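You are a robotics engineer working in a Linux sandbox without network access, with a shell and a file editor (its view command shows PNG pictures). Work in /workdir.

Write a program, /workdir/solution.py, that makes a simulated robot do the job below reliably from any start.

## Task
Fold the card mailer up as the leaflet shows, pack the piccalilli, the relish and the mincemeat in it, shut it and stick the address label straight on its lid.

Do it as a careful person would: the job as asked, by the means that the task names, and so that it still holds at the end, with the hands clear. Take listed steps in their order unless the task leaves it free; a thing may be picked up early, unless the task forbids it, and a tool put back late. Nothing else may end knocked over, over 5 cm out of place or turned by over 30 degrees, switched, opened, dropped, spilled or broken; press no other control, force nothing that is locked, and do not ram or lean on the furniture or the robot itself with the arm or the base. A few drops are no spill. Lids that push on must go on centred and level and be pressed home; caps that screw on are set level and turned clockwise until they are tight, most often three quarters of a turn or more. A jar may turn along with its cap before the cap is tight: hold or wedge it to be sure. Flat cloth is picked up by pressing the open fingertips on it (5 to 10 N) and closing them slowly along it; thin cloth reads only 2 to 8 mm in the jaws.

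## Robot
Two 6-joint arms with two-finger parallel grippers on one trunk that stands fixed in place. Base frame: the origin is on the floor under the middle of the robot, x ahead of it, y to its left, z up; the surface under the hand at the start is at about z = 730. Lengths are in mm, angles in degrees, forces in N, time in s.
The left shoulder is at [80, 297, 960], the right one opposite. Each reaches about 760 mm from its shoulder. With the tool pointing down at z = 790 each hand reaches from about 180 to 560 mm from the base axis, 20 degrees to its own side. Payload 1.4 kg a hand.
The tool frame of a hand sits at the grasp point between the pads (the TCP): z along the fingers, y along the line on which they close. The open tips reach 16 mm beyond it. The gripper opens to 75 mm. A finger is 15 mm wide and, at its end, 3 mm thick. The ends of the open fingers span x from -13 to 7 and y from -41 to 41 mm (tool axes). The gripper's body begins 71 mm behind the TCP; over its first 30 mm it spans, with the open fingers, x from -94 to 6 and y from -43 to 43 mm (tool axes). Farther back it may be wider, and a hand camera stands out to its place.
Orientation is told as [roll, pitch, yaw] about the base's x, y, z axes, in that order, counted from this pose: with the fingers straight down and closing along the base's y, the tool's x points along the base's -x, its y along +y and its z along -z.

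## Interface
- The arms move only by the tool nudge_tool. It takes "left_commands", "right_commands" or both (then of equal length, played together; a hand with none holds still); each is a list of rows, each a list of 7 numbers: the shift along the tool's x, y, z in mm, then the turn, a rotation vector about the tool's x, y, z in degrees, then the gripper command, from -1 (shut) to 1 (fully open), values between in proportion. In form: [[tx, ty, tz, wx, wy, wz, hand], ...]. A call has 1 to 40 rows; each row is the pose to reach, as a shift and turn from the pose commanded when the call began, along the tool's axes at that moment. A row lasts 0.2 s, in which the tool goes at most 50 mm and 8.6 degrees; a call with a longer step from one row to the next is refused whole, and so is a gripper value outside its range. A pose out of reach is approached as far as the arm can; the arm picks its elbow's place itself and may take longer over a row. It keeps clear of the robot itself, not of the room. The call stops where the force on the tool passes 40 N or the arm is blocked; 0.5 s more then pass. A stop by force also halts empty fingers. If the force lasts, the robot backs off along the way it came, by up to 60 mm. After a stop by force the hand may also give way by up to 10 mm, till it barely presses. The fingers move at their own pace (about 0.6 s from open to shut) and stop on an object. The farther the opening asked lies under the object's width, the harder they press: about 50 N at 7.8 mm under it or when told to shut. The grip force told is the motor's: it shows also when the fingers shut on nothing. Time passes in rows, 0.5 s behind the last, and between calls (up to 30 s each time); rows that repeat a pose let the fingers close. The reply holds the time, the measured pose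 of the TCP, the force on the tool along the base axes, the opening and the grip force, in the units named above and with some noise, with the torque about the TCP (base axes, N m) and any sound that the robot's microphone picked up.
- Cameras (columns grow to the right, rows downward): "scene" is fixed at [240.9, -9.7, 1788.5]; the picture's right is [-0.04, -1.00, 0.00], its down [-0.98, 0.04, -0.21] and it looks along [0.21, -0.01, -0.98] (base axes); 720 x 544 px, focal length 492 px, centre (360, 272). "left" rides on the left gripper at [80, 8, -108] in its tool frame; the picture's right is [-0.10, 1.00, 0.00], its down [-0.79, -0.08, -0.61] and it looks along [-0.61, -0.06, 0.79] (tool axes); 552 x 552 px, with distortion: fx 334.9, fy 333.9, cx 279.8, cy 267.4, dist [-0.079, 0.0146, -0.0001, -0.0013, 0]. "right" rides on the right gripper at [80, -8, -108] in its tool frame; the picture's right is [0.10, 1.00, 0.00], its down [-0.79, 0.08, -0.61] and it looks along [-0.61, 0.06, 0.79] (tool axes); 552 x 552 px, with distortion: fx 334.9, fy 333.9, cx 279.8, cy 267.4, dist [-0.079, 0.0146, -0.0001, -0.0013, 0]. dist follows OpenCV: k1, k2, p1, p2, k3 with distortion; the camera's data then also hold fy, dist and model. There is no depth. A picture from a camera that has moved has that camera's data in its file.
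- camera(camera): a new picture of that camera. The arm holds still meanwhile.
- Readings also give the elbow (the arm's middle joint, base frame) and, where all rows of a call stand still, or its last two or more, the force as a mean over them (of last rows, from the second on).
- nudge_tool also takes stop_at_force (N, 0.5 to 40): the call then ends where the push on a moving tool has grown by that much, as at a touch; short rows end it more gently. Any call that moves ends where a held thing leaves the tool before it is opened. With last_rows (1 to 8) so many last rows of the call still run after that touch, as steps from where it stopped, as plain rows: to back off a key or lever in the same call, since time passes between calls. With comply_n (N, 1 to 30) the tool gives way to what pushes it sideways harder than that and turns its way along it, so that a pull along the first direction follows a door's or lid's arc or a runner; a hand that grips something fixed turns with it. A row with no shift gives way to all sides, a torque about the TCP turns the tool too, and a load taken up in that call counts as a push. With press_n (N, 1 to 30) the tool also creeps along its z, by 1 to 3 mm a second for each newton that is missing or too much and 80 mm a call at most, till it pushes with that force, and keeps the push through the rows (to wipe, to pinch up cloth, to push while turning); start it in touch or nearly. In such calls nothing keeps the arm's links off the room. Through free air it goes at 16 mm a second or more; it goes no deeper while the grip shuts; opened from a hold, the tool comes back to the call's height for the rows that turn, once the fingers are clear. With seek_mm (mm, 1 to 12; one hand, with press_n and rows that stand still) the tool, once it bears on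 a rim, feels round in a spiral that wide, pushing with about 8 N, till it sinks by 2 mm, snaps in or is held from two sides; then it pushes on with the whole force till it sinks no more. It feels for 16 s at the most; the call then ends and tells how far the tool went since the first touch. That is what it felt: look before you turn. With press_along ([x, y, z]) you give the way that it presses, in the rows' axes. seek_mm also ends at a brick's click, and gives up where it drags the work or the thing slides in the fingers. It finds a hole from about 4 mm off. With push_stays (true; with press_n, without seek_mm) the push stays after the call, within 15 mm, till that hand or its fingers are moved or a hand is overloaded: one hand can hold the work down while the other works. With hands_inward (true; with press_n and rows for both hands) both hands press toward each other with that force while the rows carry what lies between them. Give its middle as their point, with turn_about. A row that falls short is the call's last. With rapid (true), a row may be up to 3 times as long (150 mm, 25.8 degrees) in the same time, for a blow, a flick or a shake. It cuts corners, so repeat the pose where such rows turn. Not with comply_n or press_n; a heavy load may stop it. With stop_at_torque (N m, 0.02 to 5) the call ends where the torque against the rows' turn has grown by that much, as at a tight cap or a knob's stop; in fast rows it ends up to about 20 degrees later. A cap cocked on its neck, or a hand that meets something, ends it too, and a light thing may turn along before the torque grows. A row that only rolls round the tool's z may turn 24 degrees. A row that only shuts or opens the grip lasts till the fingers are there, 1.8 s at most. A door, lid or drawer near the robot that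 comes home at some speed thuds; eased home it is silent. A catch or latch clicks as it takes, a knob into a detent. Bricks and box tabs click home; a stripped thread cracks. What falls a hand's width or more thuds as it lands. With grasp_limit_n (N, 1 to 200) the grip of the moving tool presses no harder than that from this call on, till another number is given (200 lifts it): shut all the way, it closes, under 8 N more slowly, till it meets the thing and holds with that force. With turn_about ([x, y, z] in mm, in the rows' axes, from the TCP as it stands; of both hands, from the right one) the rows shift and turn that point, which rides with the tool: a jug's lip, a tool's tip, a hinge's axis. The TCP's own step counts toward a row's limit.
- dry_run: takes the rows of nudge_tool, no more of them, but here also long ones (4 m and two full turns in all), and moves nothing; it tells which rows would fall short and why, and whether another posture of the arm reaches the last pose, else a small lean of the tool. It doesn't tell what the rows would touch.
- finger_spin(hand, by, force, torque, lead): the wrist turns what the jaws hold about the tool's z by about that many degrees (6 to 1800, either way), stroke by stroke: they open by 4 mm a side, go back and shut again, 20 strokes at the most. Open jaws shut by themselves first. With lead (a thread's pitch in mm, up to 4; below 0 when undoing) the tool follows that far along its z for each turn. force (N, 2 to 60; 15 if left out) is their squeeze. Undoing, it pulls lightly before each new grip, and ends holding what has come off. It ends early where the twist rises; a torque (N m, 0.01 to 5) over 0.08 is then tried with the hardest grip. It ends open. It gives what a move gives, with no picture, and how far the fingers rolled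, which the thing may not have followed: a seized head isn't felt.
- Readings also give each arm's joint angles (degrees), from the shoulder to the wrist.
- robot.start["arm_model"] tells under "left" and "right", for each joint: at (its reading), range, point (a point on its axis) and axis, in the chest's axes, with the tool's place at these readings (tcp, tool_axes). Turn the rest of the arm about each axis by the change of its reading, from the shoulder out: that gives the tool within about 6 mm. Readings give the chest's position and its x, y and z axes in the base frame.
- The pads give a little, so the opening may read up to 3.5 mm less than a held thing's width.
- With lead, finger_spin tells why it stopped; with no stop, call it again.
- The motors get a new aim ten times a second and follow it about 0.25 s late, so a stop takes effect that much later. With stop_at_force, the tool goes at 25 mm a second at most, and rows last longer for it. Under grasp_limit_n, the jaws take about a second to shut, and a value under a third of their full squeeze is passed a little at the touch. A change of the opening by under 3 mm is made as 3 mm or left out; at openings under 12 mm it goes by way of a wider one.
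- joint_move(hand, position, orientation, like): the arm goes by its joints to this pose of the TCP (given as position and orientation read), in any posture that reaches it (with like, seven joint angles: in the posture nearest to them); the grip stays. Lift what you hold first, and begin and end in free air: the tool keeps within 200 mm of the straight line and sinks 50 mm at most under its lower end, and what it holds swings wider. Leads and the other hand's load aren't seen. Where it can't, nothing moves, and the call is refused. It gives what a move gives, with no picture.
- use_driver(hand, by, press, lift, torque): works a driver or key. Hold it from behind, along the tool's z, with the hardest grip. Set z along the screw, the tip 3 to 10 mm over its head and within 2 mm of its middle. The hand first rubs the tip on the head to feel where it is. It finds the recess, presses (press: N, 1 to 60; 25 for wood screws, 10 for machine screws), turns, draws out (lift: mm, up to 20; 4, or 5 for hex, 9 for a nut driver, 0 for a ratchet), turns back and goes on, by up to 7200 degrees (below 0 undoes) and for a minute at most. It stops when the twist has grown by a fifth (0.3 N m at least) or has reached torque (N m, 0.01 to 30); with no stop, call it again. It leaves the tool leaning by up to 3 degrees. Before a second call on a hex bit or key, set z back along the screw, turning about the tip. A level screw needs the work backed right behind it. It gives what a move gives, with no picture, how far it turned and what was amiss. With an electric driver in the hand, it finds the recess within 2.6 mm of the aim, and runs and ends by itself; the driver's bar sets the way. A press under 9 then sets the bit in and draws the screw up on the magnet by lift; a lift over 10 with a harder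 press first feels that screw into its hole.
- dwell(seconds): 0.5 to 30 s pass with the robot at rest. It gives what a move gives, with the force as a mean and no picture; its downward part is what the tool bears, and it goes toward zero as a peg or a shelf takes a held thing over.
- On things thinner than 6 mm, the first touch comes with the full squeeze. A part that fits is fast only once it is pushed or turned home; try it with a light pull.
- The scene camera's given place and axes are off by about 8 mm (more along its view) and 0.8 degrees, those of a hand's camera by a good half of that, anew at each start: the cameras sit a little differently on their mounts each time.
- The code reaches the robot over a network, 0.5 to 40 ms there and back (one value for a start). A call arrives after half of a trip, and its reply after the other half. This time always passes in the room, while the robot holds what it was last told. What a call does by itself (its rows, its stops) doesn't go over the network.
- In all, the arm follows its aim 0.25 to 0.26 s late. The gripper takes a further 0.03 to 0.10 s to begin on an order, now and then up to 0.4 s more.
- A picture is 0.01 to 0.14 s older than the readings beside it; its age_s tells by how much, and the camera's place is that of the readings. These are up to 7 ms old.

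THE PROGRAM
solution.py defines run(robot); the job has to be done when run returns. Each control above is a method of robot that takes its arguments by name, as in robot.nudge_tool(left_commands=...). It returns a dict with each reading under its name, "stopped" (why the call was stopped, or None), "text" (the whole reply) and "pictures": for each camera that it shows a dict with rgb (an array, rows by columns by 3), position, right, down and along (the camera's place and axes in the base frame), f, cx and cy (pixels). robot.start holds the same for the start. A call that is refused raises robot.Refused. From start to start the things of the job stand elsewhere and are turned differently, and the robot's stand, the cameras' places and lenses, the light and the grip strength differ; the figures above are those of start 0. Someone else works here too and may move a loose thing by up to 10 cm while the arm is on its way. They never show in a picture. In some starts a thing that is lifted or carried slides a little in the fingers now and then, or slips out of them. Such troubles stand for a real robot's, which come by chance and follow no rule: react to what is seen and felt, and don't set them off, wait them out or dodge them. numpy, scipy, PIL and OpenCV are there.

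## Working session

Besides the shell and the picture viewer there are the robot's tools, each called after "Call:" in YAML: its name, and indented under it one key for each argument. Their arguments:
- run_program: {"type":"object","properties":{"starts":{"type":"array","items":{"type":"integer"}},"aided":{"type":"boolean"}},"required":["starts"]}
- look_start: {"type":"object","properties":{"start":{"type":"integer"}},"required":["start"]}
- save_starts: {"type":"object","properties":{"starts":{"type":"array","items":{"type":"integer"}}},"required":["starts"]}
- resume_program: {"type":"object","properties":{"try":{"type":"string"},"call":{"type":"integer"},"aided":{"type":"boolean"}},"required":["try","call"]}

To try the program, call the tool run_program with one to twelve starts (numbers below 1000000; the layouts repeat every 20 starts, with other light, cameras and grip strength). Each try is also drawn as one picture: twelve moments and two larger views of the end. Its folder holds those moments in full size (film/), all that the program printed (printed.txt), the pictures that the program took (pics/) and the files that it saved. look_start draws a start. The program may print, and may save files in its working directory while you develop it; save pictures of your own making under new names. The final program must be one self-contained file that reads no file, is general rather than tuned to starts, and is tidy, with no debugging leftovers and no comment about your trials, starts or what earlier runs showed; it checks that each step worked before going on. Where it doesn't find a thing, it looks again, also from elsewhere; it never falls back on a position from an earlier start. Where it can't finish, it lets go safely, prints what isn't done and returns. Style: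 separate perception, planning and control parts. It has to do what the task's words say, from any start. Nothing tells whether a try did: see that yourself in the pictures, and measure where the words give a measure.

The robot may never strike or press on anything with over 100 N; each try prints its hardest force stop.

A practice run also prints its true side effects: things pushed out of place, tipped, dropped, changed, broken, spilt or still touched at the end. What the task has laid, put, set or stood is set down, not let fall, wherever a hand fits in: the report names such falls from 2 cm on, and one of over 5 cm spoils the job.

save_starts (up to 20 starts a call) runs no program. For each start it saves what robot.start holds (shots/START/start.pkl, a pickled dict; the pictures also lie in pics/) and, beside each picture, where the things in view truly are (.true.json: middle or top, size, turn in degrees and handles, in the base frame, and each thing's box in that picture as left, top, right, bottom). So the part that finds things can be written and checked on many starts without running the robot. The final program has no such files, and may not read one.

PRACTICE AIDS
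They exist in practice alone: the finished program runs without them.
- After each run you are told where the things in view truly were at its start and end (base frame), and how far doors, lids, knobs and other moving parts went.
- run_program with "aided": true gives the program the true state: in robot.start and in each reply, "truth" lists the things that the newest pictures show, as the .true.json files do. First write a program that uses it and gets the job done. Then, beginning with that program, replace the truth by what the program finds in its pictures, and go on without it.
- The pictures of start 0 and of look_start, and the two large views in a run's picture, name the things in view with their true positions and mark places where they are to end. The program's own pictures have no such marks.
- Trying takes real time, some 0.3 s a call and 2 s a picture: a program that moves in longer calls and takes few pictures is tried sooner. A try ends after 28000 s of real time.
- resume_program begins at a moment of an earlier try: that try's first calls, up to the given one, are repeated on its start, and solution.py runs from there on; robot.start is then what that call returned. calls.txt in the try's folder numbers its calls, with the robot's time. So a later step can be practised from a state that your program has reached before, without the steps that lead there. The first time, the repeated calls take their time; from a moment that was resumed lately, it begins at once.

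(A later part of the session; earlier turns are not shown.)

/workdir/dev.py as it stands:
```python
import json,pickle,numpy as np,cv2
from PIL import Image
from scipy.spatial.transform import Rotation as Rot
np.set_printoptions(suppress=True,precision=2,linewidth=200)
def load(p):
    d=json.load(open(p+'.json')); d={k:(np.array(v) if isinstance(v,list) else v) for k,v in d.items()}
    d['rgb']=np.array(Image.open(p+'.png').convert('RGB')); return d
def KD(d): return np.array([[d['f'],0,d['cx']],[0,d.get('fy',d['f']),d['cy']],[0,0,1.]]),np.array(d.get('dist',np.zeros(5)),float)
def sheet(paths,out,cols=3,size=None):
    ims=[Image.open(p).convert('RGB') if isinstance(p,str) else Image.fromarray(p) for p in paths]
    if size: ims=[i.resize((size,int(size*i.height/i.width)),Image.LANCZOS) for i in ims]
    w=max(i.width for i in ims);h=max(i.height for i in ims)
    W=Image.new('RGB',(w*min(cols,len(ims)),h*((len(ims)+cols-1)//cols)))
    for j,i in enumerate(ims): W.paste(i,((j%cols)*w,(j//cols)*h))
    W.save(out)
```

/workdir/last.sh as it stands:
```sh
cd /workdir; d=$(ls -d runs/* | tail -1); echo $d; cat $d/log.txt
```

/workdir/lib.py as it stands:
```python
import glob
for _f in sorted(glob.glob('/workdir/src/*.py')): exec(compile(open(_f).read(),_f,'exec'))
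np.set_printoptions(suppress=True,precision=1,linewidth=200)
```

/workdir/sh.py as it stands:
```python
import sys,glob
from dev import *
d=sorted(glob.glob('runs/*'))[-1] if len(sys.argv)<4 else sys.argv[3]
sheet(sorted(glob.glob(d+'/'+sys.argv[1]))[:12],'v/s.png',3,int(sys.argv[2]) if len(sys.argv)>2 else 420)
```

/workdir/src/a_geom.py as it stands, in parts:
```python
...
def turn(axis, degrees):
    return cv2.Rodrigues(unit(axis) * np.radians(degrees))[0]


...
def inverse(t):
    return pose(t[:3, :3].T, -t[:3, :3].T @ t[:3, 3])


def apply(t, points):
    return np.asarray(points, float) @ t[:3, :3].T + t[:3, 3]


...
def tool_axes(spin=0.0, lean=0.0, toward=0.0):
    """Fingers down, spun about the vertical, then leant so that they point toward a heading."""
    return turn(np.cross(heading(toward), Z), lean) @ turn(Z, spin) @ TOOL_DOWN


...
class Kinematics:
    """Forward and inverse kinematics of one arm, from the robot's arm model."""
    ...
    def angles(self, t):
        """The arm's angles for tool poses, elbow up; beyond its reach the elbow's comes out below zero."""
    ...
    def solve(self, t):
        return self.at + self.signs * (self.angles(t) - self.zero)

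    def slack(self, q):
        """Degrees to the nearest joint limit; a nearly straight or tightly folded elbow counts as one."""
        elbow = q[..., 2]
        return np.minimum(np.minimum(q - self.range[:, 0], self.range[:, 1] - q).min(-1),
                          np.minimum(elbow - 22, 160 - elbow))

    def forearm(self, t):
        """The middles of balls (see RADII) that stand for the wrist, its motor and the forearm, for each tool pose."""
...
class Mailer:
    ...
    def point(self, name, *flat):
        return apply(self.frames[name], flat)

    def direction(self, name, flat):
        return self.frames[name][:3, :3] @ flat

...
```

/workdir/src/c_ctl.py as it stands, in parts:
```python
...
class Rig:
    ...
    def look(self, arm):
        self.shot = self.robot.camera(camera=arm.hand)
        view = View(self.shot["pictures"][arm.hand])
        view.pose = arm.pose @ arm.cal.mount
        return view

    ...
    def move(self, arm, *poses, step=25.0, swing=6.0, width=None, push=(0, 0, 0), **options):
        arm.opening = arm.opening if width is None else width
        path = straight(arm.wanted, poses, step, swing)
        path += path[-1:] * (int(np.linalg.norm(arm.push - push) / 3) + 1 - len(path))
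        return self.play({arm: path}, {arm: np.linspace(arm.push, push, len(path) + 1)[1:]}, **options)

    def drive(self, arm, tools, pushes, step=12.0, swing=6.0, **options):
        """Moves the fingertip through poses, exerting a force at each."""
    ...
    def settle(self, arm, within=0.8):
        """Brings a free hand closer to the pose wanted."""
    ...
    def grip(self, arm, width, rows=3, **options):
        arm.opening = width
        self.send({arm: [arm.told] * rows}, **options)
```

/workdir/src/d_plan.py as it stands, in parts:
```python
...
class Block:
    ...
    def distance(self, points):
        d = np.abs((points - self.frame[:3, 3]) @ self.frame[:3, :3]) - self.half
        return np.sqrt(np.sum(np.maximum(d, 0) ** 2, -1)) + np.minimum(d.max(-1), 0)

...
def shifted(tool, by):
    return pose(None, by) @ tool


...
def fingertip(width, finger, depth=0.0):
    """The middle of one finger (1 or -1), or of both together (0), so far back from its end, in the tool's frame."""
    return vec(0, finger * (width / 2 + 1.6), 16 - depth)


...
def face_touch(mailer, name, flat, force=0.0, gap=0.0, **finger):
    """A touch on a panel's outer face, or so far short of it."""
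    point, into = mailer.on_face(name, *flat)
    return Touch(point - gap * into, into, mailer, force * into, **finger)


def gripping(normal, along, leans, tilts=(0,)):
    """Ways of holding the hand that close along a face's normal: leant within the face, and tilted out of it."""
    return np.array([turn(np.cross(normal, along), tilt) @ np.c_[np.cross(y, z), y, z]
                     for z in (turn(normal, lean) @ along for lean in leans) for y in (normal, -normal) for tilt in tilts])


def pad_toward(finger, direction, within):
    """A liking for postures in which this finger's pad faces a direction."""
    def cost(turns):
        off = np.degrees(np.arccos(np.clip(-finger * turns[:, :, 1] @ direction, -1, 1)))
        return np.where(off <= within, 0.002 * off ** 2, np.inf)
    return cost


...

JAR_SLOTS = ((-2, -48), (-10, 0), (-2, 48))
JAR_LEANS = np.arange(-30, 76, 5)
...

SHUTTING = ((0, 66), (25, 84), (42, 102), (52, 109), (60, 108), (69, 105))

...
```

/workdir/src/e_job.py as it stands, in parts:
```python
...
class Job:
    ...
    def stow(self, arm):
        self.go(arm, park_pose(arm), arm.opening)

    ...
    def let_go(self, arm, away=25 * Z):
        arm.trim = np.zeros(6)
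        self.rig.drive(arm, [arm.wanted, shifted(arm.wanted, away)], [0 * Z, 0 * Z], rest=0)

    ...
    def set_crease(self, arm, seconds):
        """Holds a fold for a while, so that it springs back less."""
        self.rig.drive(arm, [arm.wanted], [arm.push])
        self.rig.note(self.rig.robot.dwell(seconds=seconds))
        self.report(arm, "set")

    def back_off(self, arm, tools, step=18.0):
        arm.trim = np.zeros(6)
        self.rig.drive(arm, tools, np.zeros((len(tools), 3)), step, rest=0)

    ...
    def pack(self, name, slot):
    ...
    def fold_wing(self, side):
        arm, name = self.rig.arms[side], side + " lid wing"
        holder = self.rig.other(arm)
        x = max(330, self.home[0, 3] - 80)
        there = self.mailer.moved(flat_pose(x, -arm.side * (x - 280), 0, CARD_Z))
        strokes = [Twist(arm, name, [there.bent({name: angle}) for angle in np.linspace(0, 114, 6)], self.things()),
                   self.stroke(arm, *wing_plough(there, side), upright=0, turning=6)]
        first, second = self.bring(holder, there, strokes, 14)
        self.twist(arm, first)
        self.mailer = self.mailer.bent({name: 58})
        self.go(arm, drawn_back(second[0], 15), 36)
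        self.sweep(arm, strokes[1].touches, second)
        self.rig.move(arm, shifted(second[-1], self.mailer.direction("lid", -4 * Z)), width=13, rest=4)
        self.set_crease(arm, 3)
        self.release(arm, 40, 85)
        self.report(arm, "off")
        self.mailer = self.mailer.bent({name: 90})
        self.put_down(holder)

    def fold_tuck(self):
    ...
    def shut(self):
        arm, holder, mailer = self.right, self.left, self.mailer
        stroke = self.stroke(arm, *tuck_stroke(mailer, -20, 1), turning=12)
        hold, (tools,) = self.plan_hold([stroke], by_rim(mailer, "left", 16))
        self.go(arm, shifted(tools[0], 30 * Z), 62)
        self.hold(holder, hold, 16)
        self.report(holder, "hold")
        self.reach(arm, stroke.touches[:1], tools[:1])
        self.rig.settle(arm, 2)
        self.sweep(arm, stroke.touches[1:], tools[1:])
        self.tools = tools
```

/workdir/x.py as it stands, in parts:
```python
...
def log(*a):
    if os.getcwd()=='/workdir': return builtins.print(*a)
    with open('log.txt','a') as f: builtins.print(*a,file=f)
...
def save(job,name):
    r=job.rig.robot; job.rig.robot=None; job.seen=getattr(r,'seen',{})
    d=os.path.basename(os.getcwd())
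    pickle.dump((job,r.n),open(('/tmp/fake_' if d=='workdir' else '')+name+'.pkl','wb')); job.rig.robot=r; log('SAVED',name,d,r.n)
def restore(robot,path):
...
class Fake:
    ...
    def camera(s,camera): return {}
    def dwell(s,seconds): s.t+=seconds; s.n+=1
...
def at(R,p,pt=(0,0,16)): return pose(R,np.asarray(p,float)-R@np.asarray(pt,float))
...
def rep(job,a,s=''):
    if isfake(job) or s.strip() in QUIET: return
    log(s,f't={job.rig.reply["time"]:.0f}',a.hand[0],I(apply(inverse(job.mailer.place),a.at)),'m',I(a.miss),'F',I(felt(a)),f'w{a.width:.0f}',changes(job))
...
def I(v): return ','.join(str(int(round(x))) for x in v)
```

```bash
cd /workdir && python - <<'E'
import re
p='src/d_plan.py'; s=open(p).read()
s=s.replace("JAR_SLOTS = ((-2, -48), (-10, 0), (-2, 48))","JAR_SLOTS = ((14, -42), (-8, 0), (14, 42))")
i=s.index("SHUTTING = ")
s=s[:i]+'''SHUTTING = ((0, 66, 10), (25, 84, 22), (42, 101, 32), (52, 110, 36), (60, 110, 36), (67, 108, 36))


def tuck_stroke(mailer, y, finger):
    """With the tuck flap's crease between the fingers, the hand brings the lid over and curls the flap in behind the
    front wall."""
    rests = mailer.angles["lid"], mailer.angles["tuck flap"]
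    touches = []
    for lid, tuck, lean in ((*rests, 0), *SHUTTING):
        bent = mailer.bent({"lid": lid, "tuck flap": tuck})
        liking = pad_toward(finger, mailer.direction("base", turn(-Y, lean) @ X), 5)
        touch = face_touch(bent, "tuck flap", (231, y), width=36.0, finger=finger, liking=liking)
        levers = [np.cross(bent.direction(name, PANELS[name].axis), touch.point - bent.point(name, *PANELS[name].hinge))
                  for name in ("lid", "tuck flap")]
        touches.append(touch._replace(push=np.linalg.pinv(levers) @ (vec(1.8, 3.2) * (vec(lid, tuck) - rests))))
    touches.insert(0, touches[0]._replace(point=touches[0].point - 12 * touches[0].into))
    return touches, gripping(mailer.direction("base", X), -Z, range(-40, 41, 10), range(-40, 41, 4))
'''
open(p,'w').write(s)
p='src/e_job.py'; s=open(p).read()
s=s.replace("width=13, rest=4","width=22, rest=4").replace("shifted(tools[0], 30 * Z), 62)","shifted(tools[0], 30 * Z), 36)")
open(p,'w').write(s)
E
cat > solution.py <<'E'
import sys; sys.path.insert(0,'/workdir')
from x import *
def run(robot):
    job=self=restore(robot,'069_start2/left'); rig=job.rig
    for n,s in zip(JARS,JAR_SLOTS): job.pack(n,s)
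    job.observe(); save(job,'packed')
    job.fold_wing('left'); job.observe(); save(job,'lw')
    job.fold_wing('right'); job.observe(); save(job,'rw')
    job.fold_tuck(); save(job,'tuck')
    job.shut(); job.observe(); save(job,'in')
    arm=job.right
    if robot: rig.look(arm); rig.look(job.left)
    job.back_off(arm,[shifted(arm.wanted,vec(-32,0,26))]); job.observe()
if __name__=='__main__': run(None)
E
python solution.py
```

```text
   jar l 4 60/30/60 -40/30/-40
   jar l 5 -120/15/-120 -30/15/-30
   jar l 7 10/30/10 40/30/40
SAVED packed workdir 296
   hold r 14 90/32/90
   push l 0 -73/61/-110 -53/49/-92 -34/37/-71 -16/28/-41 1/24/2 18/28/44
   push l 0 -70/69/-104 -72/65/-107
SAVED lw workdir 324
   hold l 18 -90/48/-90
   push r 0 73/61/110 53/49/92 34/37/71 16/28/41 -1/24/-2 -18/28/-44
   push r 0 70/69/104 72/65/107
SAVED rw workdir 352
   hold l 26 -90/20/-90
   push r 0 72/65/107 83/61/97 94/60/86 105/63/76 117/69/68 130/77/63
SAVED tuck workdir 362
   hold l 20 92/22/-116
   push r 0 91/30/83 91/20/79 91/13/52 92/22/27 92/30/21 90/32/0
SAVED in workdir 373
```

Call:
resume_program:
  try: "069_start2"
  call: 269
  aided: true

```text
start 2: the program ran to its end; ended at 952 s after 150 calls; force stops 0; side effects: parcel flap is still touched; parcel left roll is still touched; picture: runs/072_start2/film.png
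truly, at the start (base frame, mm): card mailer middle [347.0, -30.0, 740.0], turned -90.0 degrees; piccalilli middle [340.0, 287.0, 758.0], turned 177.0 degrees; card mailer inside top [351.0, -30.0, 742.0], turned -90.0 degrees; relish middle [282.0, 208.0, 758.0], turned -91.0 degrees; mincemeat middle [600.0, 274.0, 758.0], turned -96.0 degrees; address label middle [461.0, -365.0, 814.0], turned -90.0 degrees; card mailer left inner wall middle [348.0, 147.0, 740.0], turned to -0.0 degrees (shut 90.0, open 0.0); card mailer right outer wall middle [346.0, -147.0, 740.0], turned to 0.0 degrees (shut 90.0, open 0.0); card mailer right front ear middle [270.0, -139.0, 740.0], turned to -0.0 degrees (shut 90.0, open 0.0); card mailer front wall middle [269.0, -29.0, 740.0], turned to 0.0 degrees (shut 90.0, open 0.0); card mailer right wall top middle [346.0, -177.0, 740.0], turned to -0.0 degrees (shut 90.0, open 0.0); card mailer left wall top middle [348.0, 118.0, 740.0], turned to -0.0 degrees (shut 90.0, open 0.0); card mailer right inner wall middle [346.0, -206.0, 740.0], turned to -0.0 degrees (shut 90.0, open 0.0); card mailer right back ear middle [423.0, -140.0, 740.0], turned to 0.0 degrees (shut 90.0, open 0.0); card mailer left outer wall middle [347.0, 88.0, 740.0], turned to 0.0 degrees (shut 90.0, open 0.0); card mailer back wall middle [425.0, -30.0, 740.0], turned to -0.0 degrees (shut 90.0, open 0.0)
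truly, at the end (base frame, mm): card mailer middle [334.0, 50.0, 740.0], turned -91.0 degrees; piccalilli middle [343.0, 12.0, 761.0], turned 75.0 degrees; relish middle [312.0, 54.0, 763.0], turned 32.0 degrees; address label middle [461.0, -365.0, 814.0], turned -90.0 degrees; card mailer tuck flap middle [290.0, 51.0, 847.0], turned to 75.0 degrees (shut 90.0, open 0.0); card mailer left lid wing middle [335.0, 129.0, 813.0], turned to 92.3 degrees (shut 90.0, open 0.0); card mailer left wall top middle [335.0, 138.0, 793.0], turned to 94.5 degrees (shut 90.0, open 0.0); card mailer left outer wall middle [335.0, 141.0, 767.0], turned to 89.6 degrees (shut 90.0, open 0.0); card mailer left inner wall middle [335.0, 134.0, 767.0], turned to 84.7 degrees (shut 90.0, open 0.0); card mailer lid middle [347.0, 50.0, 827.0], turned to 47.1 degrees (shut 90.0, open 0.0); card mailer front wall middle [282.0, 51.0, 767.0], turned to 89.5 degrees (shut 90.0, open 0.0); card mailer right lid wing middle [332.0, -29.0, 813.0], turned to 92.7 degrees (shut 90.0, open 0.0); card mailer back wall middle [385.0, 49.0, 767.0], turned to 91.4 degrees (shut 90.0, open 0.0); card mailer right wall top middle [332.0, -38.0, 793.0], turned to 91.8 degrees (shut 90.0, open 0.0); card mailer right front ear middle [303.0, -37.0, 766.0], turned to 89.4 degrees (shut 90.0, open 0.0); card mailer right inner wall middle [332.0, -34.0, 768.0], turned to 87.4 degrees (shut 90.0, open 0.0)
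truly, parts that move: card mailer left inner wall turns from 90 (shut) to 0 (open) degrees: -0 at the start, -0 to 106.7 on the way, 84.7 at the end; card mailer right outer wall turns from 90 (shut) to 0 (open) degrees: 0 at the start, 0 to 90.5 on the way, 89.5 at the end; card mailer right front ear turns from 90 (shut) to 0 (open) degrees: -0 at the start, -0 to 90.1 on the way, 89.4 at the end; card mailer front wall turns from 90 (shut) to 0 (open) degrees: 0 at the start, 0 to 90.7 on the way, 89.5 at the end; card mailer right wall top turns from 90 (shut) to 0 (open) degrees: -0 at the start, -0.2 to 96.9 on the way, 91.8 at the end; card mailer left wall top turns from 90 (shut) to 0 (open) degrees: -0 at the start, -0 to 99.4 on the way, 94.5 at the end; card mailer right inner wall turns from 90 (shut) to 0 (open) degrees: -0 at the start, -0 to 109.1 on the way, 87.4 at the end; card mailer right back ear turns from 90 (shut) to 0 (open) degrees: 0 at the start, 0 to 90.4 on the way, 89.4 at the end
```

```bash
cd /workdir && sh last.sh | grep -v "^   [hp]" | cut -c1-150
```

```text
runs/072_start2
   jar l 4 60/30/60 -40/30/-40
gripped t=681 l -29,255,21 m -5,1,-3 F 0,0,2 w41 M[365,33,740] y-90 t0 bw=89 fw=90 lbe=89 lfe=89 liw=84 low=90 lwt=95 lid=-29
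set t=695 l 8,-37,25 m -6,5,-2 F 1,-1,-4 w41 rbe=89 rfe=89 riw=87 row=90 rwt=92
   jar l 5 -120/15/-120 -30/15/-30
gripped t=711 l -85,175,22 m -2,0,-2 F 0,0,2 w41 
set t=724 l -10,1,58 m -2,1,31 F 3,-3,-19 w42 
   jar l 7 10/30/10 40/30/40
gripped t=742 l 233,242,24 m -3,1,0 F 1,0,-2 w41 
set t=757 l 10,44,27 m -4,2,0 F 0,0,-3 w41 
observe 0.0 M[365, 33, 740] y-90 t0 bw=89 fw=90 lbe=89 lfe=89 liw=84 low=90 lwt=95 lid=-29 riw=87 rwt=92
SAVED packed 072_start2 322
took t=781 r -52,-47,21 m 0,1,2 F 0,0,-1 w2 M[368,34,740] y-89
carry t=784 r -44,-40,22 m 7,8,3 F -1,-2,3 w2 M[340,-43,742] t1 fw=89
carry t=786 r -45,-39,23 m 7,9,4 F -1,-2,-11 w2 M[339,-43,741]
observe 1.1 M[339, -43, 741] y-89 t1 bw=89 fw=89 lfe=89 liw=84 rbe=89 rfe=89 riw=87 row=90 rwt=92
gripped t=795 l 81,106,107 m -2,0,2 F 1,0,0 w2 M[338,-44,740] t0 fw=88
twisted t=800 l 61,66,121 m 0,-2,4 F 0,0,-1 w2 M[340,-45,741] y-90 llw=114 lid=-30
off t=805 l 49,102,155 m 5,-1,-2 F -1,1,1 w30 bw=90 llw=58
 s t=810 l 72,117,102 m -1,-1,-3 F 0,1,1 w36 M[340,-45,740]
 s t=811 l 73,89,103 m 0,-3,-3 F 0,0,1 w36 M[340,-45,741] llw=73 lid=-26
 s t=812 l 72,75,109 m -2,-1,4 F 0,-1,1 w36 M[340,-45,740] llw=103 lid=-28
 s t=814 l 71,58,111 m -3,0,5 F 1,-1,0 w36 llw=126 lid=-32
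 s t=815 l 78,42,108 m 4,2,3 F 0,-1,0 w36 M[340,-46,740] llw=146
set t=821 l 80,40,105 m 3,0,2 F 0,0,0 w22 llw=158 lid=-34
off t=824 l 105,114,144 m 7,0,4 F -1,0,0 w40 bw=89 llw=92
observe 0.6 M[340, -46, 740] y-90 t0 fw=89 llw=92 lid=-29 rbe=89 rfe=89 riw=87 row=90 rwt=92
SAVED lw 072_start2 353
took t=846 l -53,21,20 m -1,-3,1 F 0,1,1 w2 M[343,-46,740] fw=90
carry t=849 l -49,20,21 m 2,-4,2 F 0,2,1 w2 M[335,47,742] y-91 t1
carry t=851 l -51,20,21 m 0,-4,2 F 0,2,-13 w2 M[334,49,740] t0 fw=89
observe -1.1 M[334, 49, 740] y-91 t0 bw=89 fw=89 lbe=89 lfe=89 liw=84 low=90 lwt=95 rfe=89 riw=87 row=90 rwt=92
gripped t=863 r 84,-105,111 m 1,1,6 F 0,1,-1 w2 M[333,49,740] lid=-30
twisted t=868 r 62,-67,123 m 1,1,6 F 0,0,-2 w2 M[333,50,740] bw=90 rlw=113
off t=872 r 47,-102,153 m 2,1,-4 F -1,-1,2 w30 rlw=58
 s t=877 r 70,-118,100 m -4,0,-5 F 0,-1,1 w36 
 s t=878 r 71,-92,104 m -3,1,-2 F 0,1,1 w36 lid=-26 rlw=70
 s t=879 r 71,-76,107 m -3,0,1 F 1,2,0 w36 lid=-29 rlw=106
 s t=881 r 73,-57,110 m 0,1,4 F 1,1,0 w36 lid=-34 rlw=131
 s t=882 r 79,-40,112 m 5,0,7 F 1,1,-1 w36 bw=89 lid=-35 rlw=143
set t=888 r 81,-37,109 m 4,3,5 F 1,0,-1 w22 lid=-34 rlw=159
off t=890 r 103,-113,143 m 5,0,3 F -2,0,0 w40 rlw=93
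observe -1.1 M[333, 50, 740] y-91 t0 bw=89 fw=89 lbe=89 lfe=89 liw=84 llw=92 low=90 lwt=95 lid=-29 rlw=93
SAVED rw 072_start2 386
hold t=900 l -28,94,51 m -3,2,-2 F 0,0,-13 w0 
gripped t=907 r 114,35,159 m -1,0,0 F 0,0,-1 w2 lid=-31
twisted t=912 r 93,35,138 m -2,0,3 F 4,3,-2 w2 lbe=90 lfe=90 lid=-40 tf=107
off t=917 r 94,-2,175 m 4,2,2 F -1,-2,1 w30 M[334,50,740] lbe=89 lid=-30 tf=55
observe -1.1 M[334, 50, 740] y-91 t0 fw=89 lbe=89 lfe=90 liw=84 llw=92 low=90 lwt=95 lid=-30 rlw=93 tf=55
SAVED tuck 072_start2 398
hold t=934 l 20,92,53 m 0,1,0 F 0,0,-16 w0 lfe=89 liw=85 lid=-29
 s t=938 r 89,-13,168 m -4,7,4 F 0,-1,0 w36 lbe=90 lfe=90
 s t=940 r 36,-22,163 m 7,-2,-2 F -1,-1,-1 w36 bw=91 lid=-4 tf=66
 s t=942 r -21,-23,134 m -4,-3,-2 F 1,0,-3 w36 lid=29 tf=82
 s t=944 r -32,-22,110 m 1,-2,6 F 5,0,-6 w36 lid=43 tf=107
 s t=945 r -20,-17,87 m 16,3,1 F 2,0,-3 w36 lid=34 tf=134
 s t=946 r -24,-16,85 m 16,4,12 F 0,-1,-5 w37 lid=36 tf=132
 s t=947 r -40,-18,66 m 3,2,4 F 0,-1,-7 w37 lid=58 tf=120
observe -1.1 M[334, 50, 740] y-91 t0 fw=89 lbe=90 lfe=90 liw=85 llw=92 low=90 lwt=95 lid=58 rlw=93 rwt=92 tf=120
SAVED in 072_start2 411
   call 414 nudge_tool stopped in row 3 (right hand): the held thing left the tool; the commanded pose is now the measured one
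observe -1.1 M[334, 50, 740] y-91 t0 bw=91 fw=90 liw=85 llw=92 low=90 lwt=94 lid=47 rfe=89 riw=87 rlw=93 rwt=92 tf=75
```

```bash
cd /workdir && cat > solution.py <<'E'
import sys; sys.path.insert(0,'/workdir')
from x import *
def run(robot):
    job=self=restore(robot,'072_start2/in'); rig=job.rig
    arm=job.right; P=job.mailer.place
    rig.drive(arm,[shifted(arm.wanted,vec(-2,0,-7))],[arm.push]); rep(job,arm,'down')
    arm.tip=fingertip(36,-1); arm.trim*=0
    far=arm.at; print(far)
    def T(lean,x,z): return P@at(tool_axes(90,lean,0),(x,-20,z),arm.tip)
    f=apply(inverse(P),far); log(f)
    rig.drive(arm,[T(10,f[0],f[2]-3)],[-3*Z]); rep(job,arm,'turn')
    arm.opening=75; arm.tip=fingertip(75,-1)
    rig.drive(arm,[T(0,-20,f[2]-3)],[-3*Z]); rep(job,arm,'open')
    for z,F in ((66,4),(58,5),(53,6),(52,10),(52,15)):
        rig.drive(arm,[T(0,-25,z)],[-F*Z]); rep(job,arm,'press')
    job.let_go(arm); rep(job,arm,'off')
    rig.robot.dwell(seconds=5)
    job.observe(); save(job,'shut')
if __name__=='__main__': run(None)
E
python solution.py
```

```text
[322.8  30.9 819.2]
[-10.8 -19.4  77.2]
   ARMS right -17 414
SAVED shut workdir 421
```

Call:
resume_program:
  try: "072_start2"
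  call: 411
  aided: true

```text
start 2: the program ran to its end; ended at 964 s after 11 calls; force stops 0; side effects: parcel lid is still touched; parcel left roll is still touched; picture: runs/073_start2/film.png
truly, at the start (base frame, mm): card mailer middle [347.0, -30.0, 740.0], turned -90.0 degrees; piccalilli middle [340.0, 287.0, 758.0], turned 177.0 degrees; card mailer inside top [351.0, -30.0, 742.0], turned -90.0 degrees; relish middle [282.0, 208.0, 758.0], turned -91.0 degrees; mincemeat middle [600.0, 274.0, 758.0], turned -96.0 degrees; address label middle [461.0, -365.0, 814.0], turned -90.0 degrees; card mailer left inner wall middle [348.0, 147.0, 740.0], turned to -0.0 degrees (shut 90.0, open 0.0); card mailer right outer wall middle [346.0, -147.0, 740.0], turned to 0.0 degrees (shut 90.0, open 0.0); card mailer right front ear middle [270.0, -139.0, 740.0], turned to -0.0 degrees (shut 90.0, open 0.0); card mailer front wall middle [269.0, -29.0, 740.0], turned to 0.0 degrees (shut 90.0, open 0.0); card mailer right wall top middle [346.0, -177.0, 740.0], turned to -0.0 degrees (shut 90.0, open 0.0); card mailer left wall top middle [348.0, 118.0, 740.0], turned to -0.0 degrees (shut 90.0, open 0.0); card mailer right inner wall middle [346.0, -206.0, 740.0], turned to -0.0 degrees (shut 90.0, open 0.0); card mailer right back ear middle [423.0, -140.0, 740.0], turned to 0.0 degrees (shut 90.0, open 0.0); card mailer left outer wall middle [347.0, 88.0, 740.0], turned to 0.0 degrees (shut 90.0, open 0.0); card mailer back wall middle [425.0, -30.0, 740.0], turned to -0.0 degrees (shut 90.0, open 0.0)
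truly, at the end (base frame, mm): card mailer middle [334.0, 50.0, 740.0], turned -91.0 degrees; piccalilli middle [343.0, 11.0, 761.0], turned 75.0 degrees; relish middle [314.0, 54.0, 763.0], turned 32.0 degrees; address label middle [461.0, -365.0, 814.0], turned -90.0 degrees; card mailer tuck flap middle [272.0, 51.0, 813.0], turned to 56.3 degrees (shut 90.0, open 0.0); card mailer lid middle [337.0, 50.0, 810.0], turned to 69.0 degrees (shut 90.0, open 0.0); card mailer front wall middle [282.0, 51.0, 767.0], turned to 90.6 degrees (shut 90.0, open 0.0); card mailer right lid wing middle [328.0, -29.0, 792.0], turned to 92.7 degrees (shut 90.0, open 0.0); card mailer right wall top middle [332.0, -38.0, 793.0], turned to 91.8 degrees (shut 90.0, open 0.0); card mailer right front ear middle [303.0, -37.0, 765.0], turned to 89.4 degrees (shut 90.0, open 0.0); card mailer right inner wall middle [332.0, -34.0, 768.0], turned to 87.4 degrees (shut 90.0, open 0.0); card mailer back wall middle [385.0, 49.0, 767.0], turned to 91.4 degrees (shut 90.0, open 0.0); card mailer right outer wall middle [332.0, -41.0, 767.0], turned to 89.5 degrees (shut 90.0, open 0.0); parcel project board middle [414.0, -30.0, 734.0], turned -90.0 degrees; mailer leaflet middle [771.0, -55.0, 863.0], turned -87.0 degrees
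truly, parts that move: card mailer left inner wall turns from 90 (shut) to 0 (open) degrees: -0 at the start, -0 to 84.6 on the way, 84.6 at the end; card mailer right outer wall turns from 90 (shut) to 0 (open) degrees: 0 at the start, 0 to 89.5 on the way, 89.5 at the end; card mailer right front ear turns from 90 (shut) to 0 (open) degrees: -0 at the start, -0 to 89.4 on the way, 89.4 at the end; card mailer front wall turns from 90 (shut) to 0 (open) degrees: 0 at the start, 0 to 91.4 on the way, 90.6 at the end; card mailer right wall top turns from 90 (shut) to 0 (open) degrees: -0 at the start, -0 to 91.8 on the way, 91.8 at the end; card mailer left wall top turns from 90 (shut) to 0 (open) degrees: -0 at the start, -0 to -0 on the way, -0 at the end; card mailer right inner wall turns from 90 (shut) to 0 (open) degrees: -0 at the start, -0 to 87.4 on the way, 87.4 at the end; card mailer right back ear turns from 90 (shut) to 0 (open) degrees: 0 at the start, 0 to 0 on the way, 0 at the end
[320.1  32.8 819.6]
```

```bash
cd /workdir && sh last.sh | grep -v "^   [hp]" | cut -c1-150
```

```text
runs/073_start2
down t=948 r -47,-17,57 m -2,3,2 F 1,-1,-8 w37 M[334,50,740] y-91 t0 fw=89 liw=85 lid=68 rlw=93 row=90 rwt=92 tf=114
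[-13.5 -17.4  77.6]
turn t=950 r -7,-19,81 m 6,1,6 F -1,0,-5 w37 fw=90 lid=62
open t=951 r 6,-20,82 m 26,-1,7 F -4,1,-4 w75 lid=54 tf=78
press t=952 r -7,-19,68 m 18,0,2 F -3,0,-4 w75 lid=74 tf=72
press t=953 r -10,-18,60 m 15,1,2 F -2,0,-4 w75 lid=82 tf=67
press t=954 r -10,-18,59 m 15,1,6 F -2,0,-7 w75 lid=84 tf=61
press t=955 r -10,-18,58 m 15,2,6 F -2,0,-11 w75 fw=91 lid=85 tf=55
press t=956 r -10,-18,58 m 15,2,6 F -2,0,-16 w75 lid=86 tf=48
off t=958 r -16,-19,75 m 9,0,-2 F -2,0,1 w75 lid=69 tf=56
observe -1.1 M[334, 50, 740] y-91 t0 fw=91 liw=85 lid=69 rlw=93 row=90 rwt=92 tf=56
SAVED shut 073_start2 422
```

```bash
cd /workdir && python - <<'E'
p='src/d_plan.py'; s=open(p).read()
i=s.index("SHUTTING = ")
s=s[:i]+'''CURLING = ((0, 66, 10, 232), (22, 84, 22, 236), (35, 97, 30, 240), (45, 105, 36, 242), (54, 108, 36, 240), (65, 107, 36, 237))
SHUTTING = ((75, 101, 22, 170), (84, 95, 4, 170), (90, 90, -14, 176))


def shutting_stroke(mailer, y, finger):
    """With the tuck flap's crease between the fingers, one finger brings the lid over and curls the flap in behind the
    front wall; then the hand rolls, and the other finger pushes the lid down. A step gives the angles of the lid and
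    the flap, the hand's lean, and where the finger bears."""
    def step(name, finger, lid, tuck, lean, x):
        liking = pad_toward(finger * (-1 if name == "lid" else 1), mailer.direction("base", turn(-Y, lean) @ X), 5)
        return face_touch(mailer.bent({"lid": lid, "tuck flap": tuck}), name, (x, y), 6, width=36.0, finger=finger, liking=liking)

    def bending(touch):
        bent, creases = touch.mailer, ("lid", "tuck flap")
        levers = [np.cross(bent.direction(name, PANELS[name].axis), touch.point - bent.point(name, *PANELS[name].hinge))
                  for name in creases]
        moments = vec(1.8, 2.6) * [bent.angles[name] - mailer.angles[name] for name in creases]
        return touch._replace(push=np.linalg.pinv(levers) @ moments)

    start = mailer.angles["lid"], mailer.angles["tuck flap"], 0, 231
    touches = [bending(step("tuck flap", finger, *values)) for values in (start, *CURLING)]
    touches += [step("lid", -finger, *values) for values in SHUTTING]
    touches.insert(0, touches[0]._replace(point=touches[0].point - 12 * touches[0].into))
    return touches, gripping(mailer.direction("base", X), -Z, range(-40, 41, 10), range(-40, 41, 4))
'''
open(p,'w').write(s)
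p='src/e_job.py'; s=open(p).read()
s=s.replace("*tuck_stroke(mailer, -20, 1), turning=12","*shutting_stroke(mailer, -20, 1), turning=22").replace("        self.tools = tools\n","""        self.rig.drive(arm, tools[-1:], [-14 * Z], rest=4)
        self.report(arm, "pressed")
        self.set_crease(arm, 5)
        self.let_go(arm)
        self.report(arm, "off")
        self.let_go(holder)
""")
open(p,'w').write(s)
E
cat > solution.py <<'E'
import sys; sys.path.insert(0,'/workdir')
from x import *
def run(robot):
    job=self=restore(robot,'072_start2/tuck'); rig=job.rig
    job.shut(); job.observe({'lid':90,'tuck flap':90}); job.stow(job.left); job.stow(job.right); job.observe(); save(job,'shut')
if __name__=='__main__': run(None)
E
python solution.py
```

```text
   hold l 21 90/14/-136
   push r 0 90/30/82 90/20/78 90/13/51 91/22/26 91/30/19 92/33/17 95/37/33 94/36/58 90/40/84 84/41/103
SAVED shut workdir 419
```

Call:
resume_program:
  try: "072_start2"
  call: 398
  aided: true

```text
start 2: the program ran to its end; ended at 983 s after 29 calls; force stops 1, the hardest at 53 N; side effects: none; picture: runs/074_start2/film.png
truly, at the start (base frame, mm): card mailer middle [347.0, -30.0, 740.0], turned -90.0 degrees; piccalilli middle [340.0, 287.0, 758.0], turned 177.0 degrees; card mailer inside top [351.0, -30.0, 742.0], turned -90.0 degrees; relish middle [282.0, 208.0, 758.0], turned -91.0 degrees; mincemeat middle [600.0, 274.0, 758.0], turned -96.0 degrees; address label middle [461.0, -365.0, 814.0], turned -90.0 degrees; card mailer left inner wall middle [348.0, 147.0, 740.0], turned to -0.0 degrees (shut 90.0, open 0.0); card mailer right outer wall middle [346.0, -147.0, 740.0], turned to 0.0 degrees (shut 90.0, open 0.0); card mailer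 right front ear middle [270.0, -139.0, 740.0], turned to -0.0 degrees (shut 90.0, open 0.0); card mailer front wall middle [269.0, -29.0, 740.0], turned to 0.0 degrees (shut 90.0, open 0.0); card mailer right wall top middle [346.0, -177.0, 740.0], turned to -0.0 degrees (shut 90.0, open 0.0); card mailer left wall top middle [348.0, 118.0, 740.0], turned to -0.0 degrees (shut 90.0, open 0.0); card mailer right inner wall middle [346.0, -206.0, 740.0], turned to -0.0 degrees (shut 90.0, open 0.0); card mailer right back ear middle [423.0, -140.0, 740.0], turned to 0.0 degrees (shut 90.0, open 0.0); card mailer left outer wall middle [347.0, 88.0, 740.0], turned to 0.0 degrees (shut 90.0, open 0.0); card mailer back wall middle [425.0, -30.0, 740.0], turned to -0.0 degrees (shut 90.0, open 0.0)
truly, at the end (base frame, mm): piccalilli middle [345.0, 12.0, 761.0], turned 75.0 degrees; address label middle [461.0, -365.0, 814.0], turned -90.0 degrees; label feeder middle [513.0, -365.0, 776.0], turned -90.0 degrees
truly, parts that move: card mailer left inner wall turns from 90 (shut) to 0 (open) degrees: -0 at the start, -0 to -0 on the way, -0 at the end; card mailer right outer wall turns from 90 (shut) to 0 (open) degrees: 0 at the start, 0 to 89.5 on the way, 89.5 at the end; card mailer right front ear turns from 90 (shut) to 0 (open) degrees: -0 at the start, -0 to -0 on the way, -0 at the end; card mailer front wall turns from 90 (shut) to 0 (open) degrees: 0 at the start, 0 to 89.3 on the way, 89.3 at the end; card mailer right wall top turns from 90 (shut) to 0 (open) degrees: -0 at the start, -0 to 91.8 on the way, 91.8 at the end; card mailer left wall top turns from 90 (shut) to 0 (open) degrees: -0 at the start, -0 to -0 on the way, -0 at the end; card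 mailer right inner wall turns from 90 (shut) to 0 (open) degrees: -0 at the start, -0 to -0 on the way, -0 at the end; card mailer right back ear turns from 90 (shut) to 0 (open) degrees: 0 at the start, 0 to 0 on the way, 0 at the end
```

```bash
cd /workdir && sh last.sh | grep -v "^   [hp]" | cut -c1-150
```

```text
runs/074_start2
hold t=934 l 19,92,54 m -1,1,1 F 0,0,-16 w0 llw=92 lid=-29 rlw=93 tf=55
 s t=939 r 91,-14,169 m -2,6,5 F 0,0,-1 w36 
 s t=941 r 32,-21,161 m 5,-1,-3 F -1,0,-1 w36 lid=-3 tf=69
 s t=943 r -23,-22,134 m -6,-2,-2 F 1,-1,-2 w36 lid=29 tf=75
 s t=944 r -37,-22,111 m -4,-2,2 F 3,0,-4 w36 lid=42 tf=92
 s t=946 r -46,-23,86 m -7,-3,-2 F 6,1,-4 w36 lid=59 tf=101
 s t=947 r -45,-23,72 m -3,-3,-3 F 7,0,-3 w36 lid=68 tf=113
 s t=948 r -36,-25,60 m 9,-5,0 F 6,1,-3 w36 tf=128
 s t=950 r -5,-22,77 m 5,-2,3 F 0,2,-8 w37 lid=69 tf=123
 s t=951 r -3,-23,78 m 10,-3,13 F 1,6,-12 w39 lid=71 tf=116
   call 414 nudge_tool stopped in row 4 (right hand): the force on the tool passed its limit at 53 N (the readings are from after the stop); the comma
 s t=956 r -12,-22,55 m 8,-3,-4 F -1,-1,-3 w36 lid=92 tf=88
pressed t=958 r -13,-22,56 m 7,-3,-3 F -2,-1,-10 w36 
set t=965 r -13,-22,56 m 7,-3,-3 F -2,-1,-10 w36 
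off t=967 r -13,-20,82 m 7,0,-2 F -1,0,0 w36 
observe -1.1 bw=91 fw=89 llw=92 lid=92 rlw=93 row=90 rwt=92 tf=88
observe -1.1 
SAVED shut 074_start2 427
```

```bash
cd /workdir && grep call runs/074_start2/log.txt
```

```text
   call 414 nudge_tool stopped in row 4 (right hand): the force on the tool passed its limit at 53 N (the readings are from after the stop); the commanded pose is now the measured one
```

View /workdir/runs/074_start2/film.png

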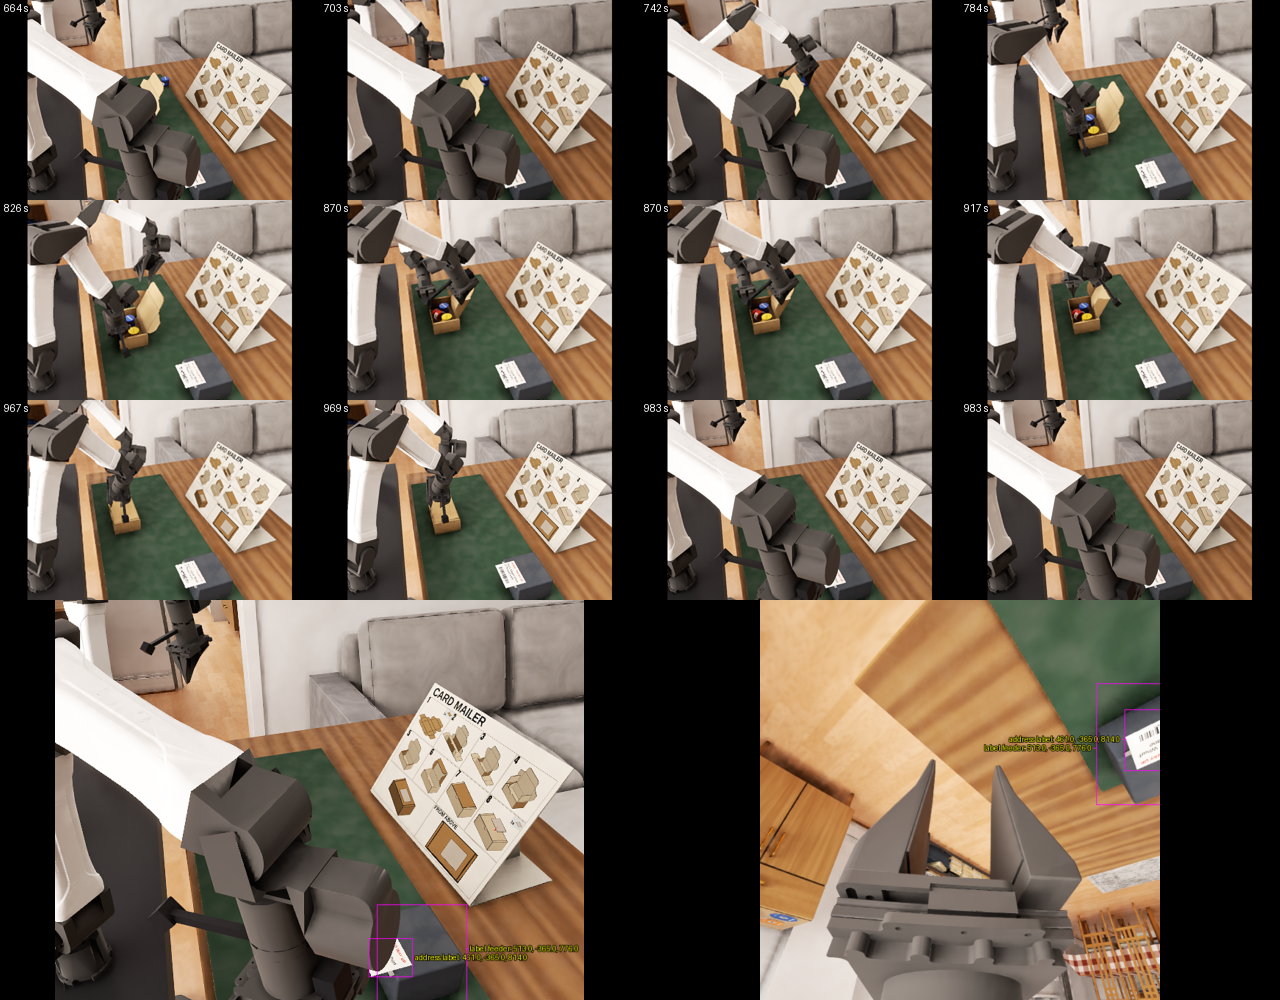

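```bash
cd /workdir && cat > t.py <<'E'
from x import *
import glob
job=restore(None,'074_start2/shut'); arm=job.right
L={}
for s in range(20):
    for f in glob.glob(f'shots/{s}/pics/*.true.json'):
        d=json.load(open(f)); d=d if isinstance(d,list) else d.get('things',d)
        for t in d:
            if t['name']=='address label': L[s]=t
print(L[2])
print({s:(int(t['centre'][0]),int(t['centre'][1]),t['yaw']) for s,t in L.items()})
for c in ((400,-390),(405,-460),(461,-365),(506,-490),(560,-435),(470,-312)):
    print(c)
    for pitch in (10,20,30,40):
        row=[]
        for h in range(-100,101,20):
            best=-99
            for sp in (90,-90):
                R=tool_axes(h+sp,90-pitch,h); T=at(R,(c[0]-18,c[1],814))
                sl=arm.kin.slack(arm.cal.solve(T)); b=(PLATFORM.distance(arm.kin.forearm(T[None]))-Kinematics.RADII).min()
                best=max(best,min(sl,b-8))
            row.append(f'{best:4.0f}')
        print('  ',pitch,*row)
E
python t.py
```

```text
{'name': 'address label', 'centre': [461.0, -365.0, 814.0], 'size': [85.0, 62.0, 0.0], 'yaw': -90.0, 'tilt': 0, 'foot_top_z': [814.0, 815.0]}
{0: (506, -316, -90.0), 1: (408, -460, -90.0), 2: (461, -365, -90.0), 3: (460, -344, -91.0), 4: (424, -410, -90.0), 5: (407, -373, -91.0), 6: (499, -346, -91.0), 7: (474, -317, -90.0), 8: (455, -382, -90.0), 9: (456, -383, -90.0), 10: (499, -492, -91.0), 11: (514, -368, -91.0), 12: (561, -435, -90.0), 13: (455, -406, -91.0), 14: (472, -438, -89.0), 15: (513, -314, -91.0), 16: (399, -389, -90.0), 17: (507, -327, -89.0), 18: (454, -439, -91.0), 19: (461, -482, -91.0)}
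(400, -390)
   10   -1   10   14  -17  -56  -54  -23    9    4  -11  -30
   20    5   19   20    1  -20   -9    9   19   23    1  -18
   30   19   29   22    3   -9   -4   12   29   31    5   -6
   40   28   38   25    8   -3    2   16   36   39   16   -3
(405, -460)
   10    3   10    3  -26  -56  -33   16   10   -4  -28  -58
   20   21   19   14   -0  -14    6   24   19    1  -14  -40
   30   29   29   17    2   -3   10   29   29   15   -4  -23
   40   38   40   22    8    3   15   32   39   24   -2   -9
(461, -365)
   10  -16   11   13    1  -23  -24   -1   14   10  -13  -43
   20   -7   19   22   16    2    1   15   23   19   -8  -25
   30    1   29   31   19    5    5   18   32   29    4  -11
   40   12   38   41   24   11   11   23   42   39   15  -10
(506, -490)
   10  -18   12   20   -0   -8    7   24   10  -17  -62  -82
   20    5   21   36   21   13   28   30   19  -23  -46  -69
   30   17   31   42   27   21   32   38   29  -13  -32  -56
   40   21   40   49   33   27   38   47   40    0  -19  -43
(560, -435)
   10  -39    9   24   13   -0    6   25   15  -24  -58  -83
   20  -24   19   30   34   20   26   38   23  -14  -40  -69
   30  -29   29   37   41   29   35   45   32   -9  -25  -55
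   40  -23   39   46   48   36   41   52   42    0  -30  -41
(470, -312)
   10  -27   -4    9   16  -13  -29  -10   21    9   -2  -31
   20  -11   13   19   24    8   -4   10   27   19    5  -15
   30  -11   24   29   27   11    2   13   30   29   19   -8
   40   -1   31   40   32   17    8   18   35   39   26   -6
```

```bash
cd /workdir && cat > solution.py <<'E'
import sys; sys.path.insert(0,'/workdir')
from x import *
def run(robot):
    job=self=restore(robot,'074_start2/shut'); rig=job.rig
    arm=job.right; arm.tip=fingertip(0,0)
    c=vec(461,-365,814); best=None
    for h in (40,45,50):
      for sp in (90,-90):
        T=at(tool_axes(h+sp,90-13,h),c+(-19,0,0)); sl=arm.kin.slack(arm.cal.solve(T)); log(h,sp,sl)
        if best is None or sl>best[0]: best=(sl,T)
    T=best[1]
    def lab(s):
        if robot:
            rig.look(arm); r=rig.robot.camera(camera='scene'); log(s,I(arm.miss),arm.width,rig.robot.seen['address label'])
    job.go(arm,shifted(T,vec(-45,-20,0)),26); rig.settle(arm); lab('pre')
    rig.move(arm,T,step=10); rig.settle(arm); lab('at'); save(job,'at')
    rig.grip(arm,0); lab('grip')
    rig.move(arm,shifted(T,vec(0,0,12)),step=3); lab('up')
    rig.move(arm,shifted(T,vec(-5,0,45)),step=5); lab('up')
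    rig.move(arm,shifted(T,vec(-60,0,60)),step=10); lab('up'); save(job,'got')
if __name__=='__main__': run(None)
E
python solution.py
```

```text
40 90 -10.220808142488607
40 -90 16.58351841906037
45 90 -24.8611642257778
45 -90 13.773532845746715
50 90 -45.45966697313574
50 -90 12.11402246159038
SAVED at workdir 429
SAVED got workdir 433
```

Call:
resume_program:
  try: "074_start2"
  call: 427
  aided: true

```text
start 2: the program ran to its end; ended at 1003 s after 24 calls; force stops 1, the hardest at 53 N; side effects: jp label is still touched; picture: runs/075_start2/film.png
truly, at the start (base frame, mm): card mailer middle [347.0, -30.0, 740.0], turned -90.0 degrees; piccalilli middle [340.0, 287.0, 758.0], turned 177.0 degrees; card mailer inside top [351.0, -30.0, 742.0], turned -90.0 degrees; relish middle [282.0, 208.0, 758.0], turned -91.0 degrees; mincemeat middle [600.0, 274.0, 758.0], turned -96.0 degrees; address label middle [461.0, -365.0, 814.0], turned -90.0 degrees; card mailer left inner wall middle [348.0, 147.0, 740.0], turned to -0.0 degrees (shut 90.0, open 0.0); card mailer right outer wall middle [346.0, -147.0, 740.0], turned to 0.0 degrees (shut 90.0, open 0.0); card mailer right front ear middle [270.0, -139.0, 740.0], turned to -0.0 degrees (shut 90.0, open 0.0); card mailer front wall middle [269.0, -29.0, 740.0], turned to 0.0 degrees (shut 90.0, open 0.0); card mailer right wall top middle [346.0, -177.0, 740.0], turned to -0.0 degrees (shut 90.0, open 0.0); card mailer left wall top middle [348.0, 118.0, 740.0], turned to -0.0 degrees (shut 90.0, open 0.0); card mailer right inner wall middle [346.0, -206.0, 740.0], turned to -0.0 degrees (shut 90.0, open 0.0); card mailer right back ear middle [423.0, -140.0, 740.0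], turned to 0.0 degrees (shut 90.0, open 0.0); card mailer left outer wall middle [347.0, 88.0, 740.0], turned to 0.0 degrees (shut 90.0, open 0.0); card mailer back wall middle [425.0, -30.0, 740.0], turned to -0.0 degrees (shut 90.0, open 0.0)
truly, at the end (base frame, mm): card mailer middle [335.0, 50.0, 740.0], turned -90.0 degrees; piccalilli middle [345.0, 12.0, 761.0], turned 75.0 degrees; relish middle [320.0, 52.0, 763.0], turned 31.0 degrees; mincemeat middle [347.0, 92.0, 761.0], turned -67.0 degrees; address label middle [396.0, -360.0, 875.0], turned -89.0 degrees; label feeder middle [513.0, -365.0, 776.0], turned -90.0 degrees; card mailer right wall top middle [334.0, -38.0, 793.0], turned to 91.8 degrees (shut 90.0, open 0.0); card mailer right outer wall middle [334.0, -41.0, 767.0], turned to 89.5 degrees (shut 90.0, open 0.0); card mailer right back ear middle [363.0, -38.0, 765.0], turned to 89.4 degrees (shut 90.0, open 0.0); card mailer right inner wall middle [334.0, -34.0, 768.0], turned to 87.4 degrees (shut 90.0, open 0.0); card mailer right lid wing middle [335.0, -29.0, 772.0], turned to 92.7 degrees (shut 90.0, open 0.0); parcel project board middle [414.0, -30.0, 734.0], turned -90.0 degrees; card mailer left wall top middle [336.0, 138.0, 793.0], turned to 94.1 degrees (shut 90.0, open 0.0); card mailer left outer wall middle [336.0, 141.0, 767.0], turned to 89.5 degrees (shut 90.0, open 0.0); card mailer left inner wall middle [336.0, 134.0, 767.0], turned to 85.1 degrees (shut 90.0, open 0.0); card mailer left lid wing middle [336.0, 129.0, 772.0], turned to 92.3 degrees (shut 90.0, open 0.0)
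truly, parts that move: card mailer left inner wall turns from 90 (shut) to 0 (open) degrees: -0 at the start, -0 to 85.1 on the way, 85.1 at the end; card mailer right outer wall turns from 90 (shut) to 0 (open) degrees: 0 at the start, 0 to 89.5 on the way, 89.5 at the end; card mailer right front ear turns from 90 (shut) to 0 (open) degrees: -0 at the start, -0 to -0 on the way, -0 at the end; card mailer front wall turns from 90 (shut) to 0 (open) degrees: 0 at the start, 0 to 89.5 on the way, 89.3 at the end; card mailer right wall top turns from 90 (shut) to 0 (open) degrees: -0 at the start, -0 to 91.9 on the way, 91.8 at the end; card mailer left wall top turns from 90 (shut) to 0 (open) degrees: -0 at the start, -0 to 94.7 on the way, 94.1 at the end; card mailer right inner wall turns from 90 (shut) to 0 (open) degrees: -0 at the start, -0 to 87.4 on the way, 87.4 at the end; card mailer right back ear turns from 90 (shut) to 0 (open) degrees: 0 at the start, 0 to 89.4 on the way, 89.4 at the end
```

```bash
cd /workdir && sh last.sh | grep -v "^   [hp]" | cut -c1-220; python sh.py 'pics/*.png' 420
```

```text
runs/075_start2
40 90 -10.220808142488607
40 -90 16.58351841906037
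45 90 -24.8611642257778
45 -90 13.773532845746715
50 90 -45.45966697313574
50 -90 12.11402246159038
pre 2,-1,1 26.3 {'name': 'address label', 'centre': [461.0, -365.0, 814.0], 'size': [85.0, 62.0, 0.0], 'yaw': -90.0, 'tilt': 0, 'foot_top_z': [814.0, 815.0]}
at 1,-1,-1 26.3 {'name': 'address label', 'centre': [461.0, -365.0, 814.0], 'size': [85.0, 62.0, 0.0], 'yaw': -90.0, 'tilt': 0, 'foot_top_z': [814.0, 815.0]}
SAVED at 075_start2 439
grip 1,-1,2 0.4 {'name': 'address label', 'centre': [459.0, -364.0, 821.0], 'size': [85.0, 62.0, 0.0], 'yaw': -89.0, 'tilt': 29, 'foot_top_z': [802.0, 839.0]}
up -1,2,-2 0.4 {'name': 'address label', 'centre': [457.0, -361.0, 827.0], 'size': [85.0, 62.0, 0.0], 'yaw': -89.0, 'tilt': 28, 'foot_top_z': [807.0, 847.0]}
up 0,1,-4 0.4 {'name': 'address label', 'centre': [452.0, -362.0, 859.0], 'size': [85.0, 62.0, 0.0], 'yaw': -89.0, 'tilt': 29, 'foot_top_z': [838.0, 880.0]}
up -2,2,-2 0.4 {'name': 'address label', 'centre': [396.0, -360.0, 875.0], 'size': [85.0, 62.0, 0.0], 'yaw': -89.0, 'tilt': 28, 'foot_top_z': [855.0, 896.0]}
SAVED got 075_start2 451
```

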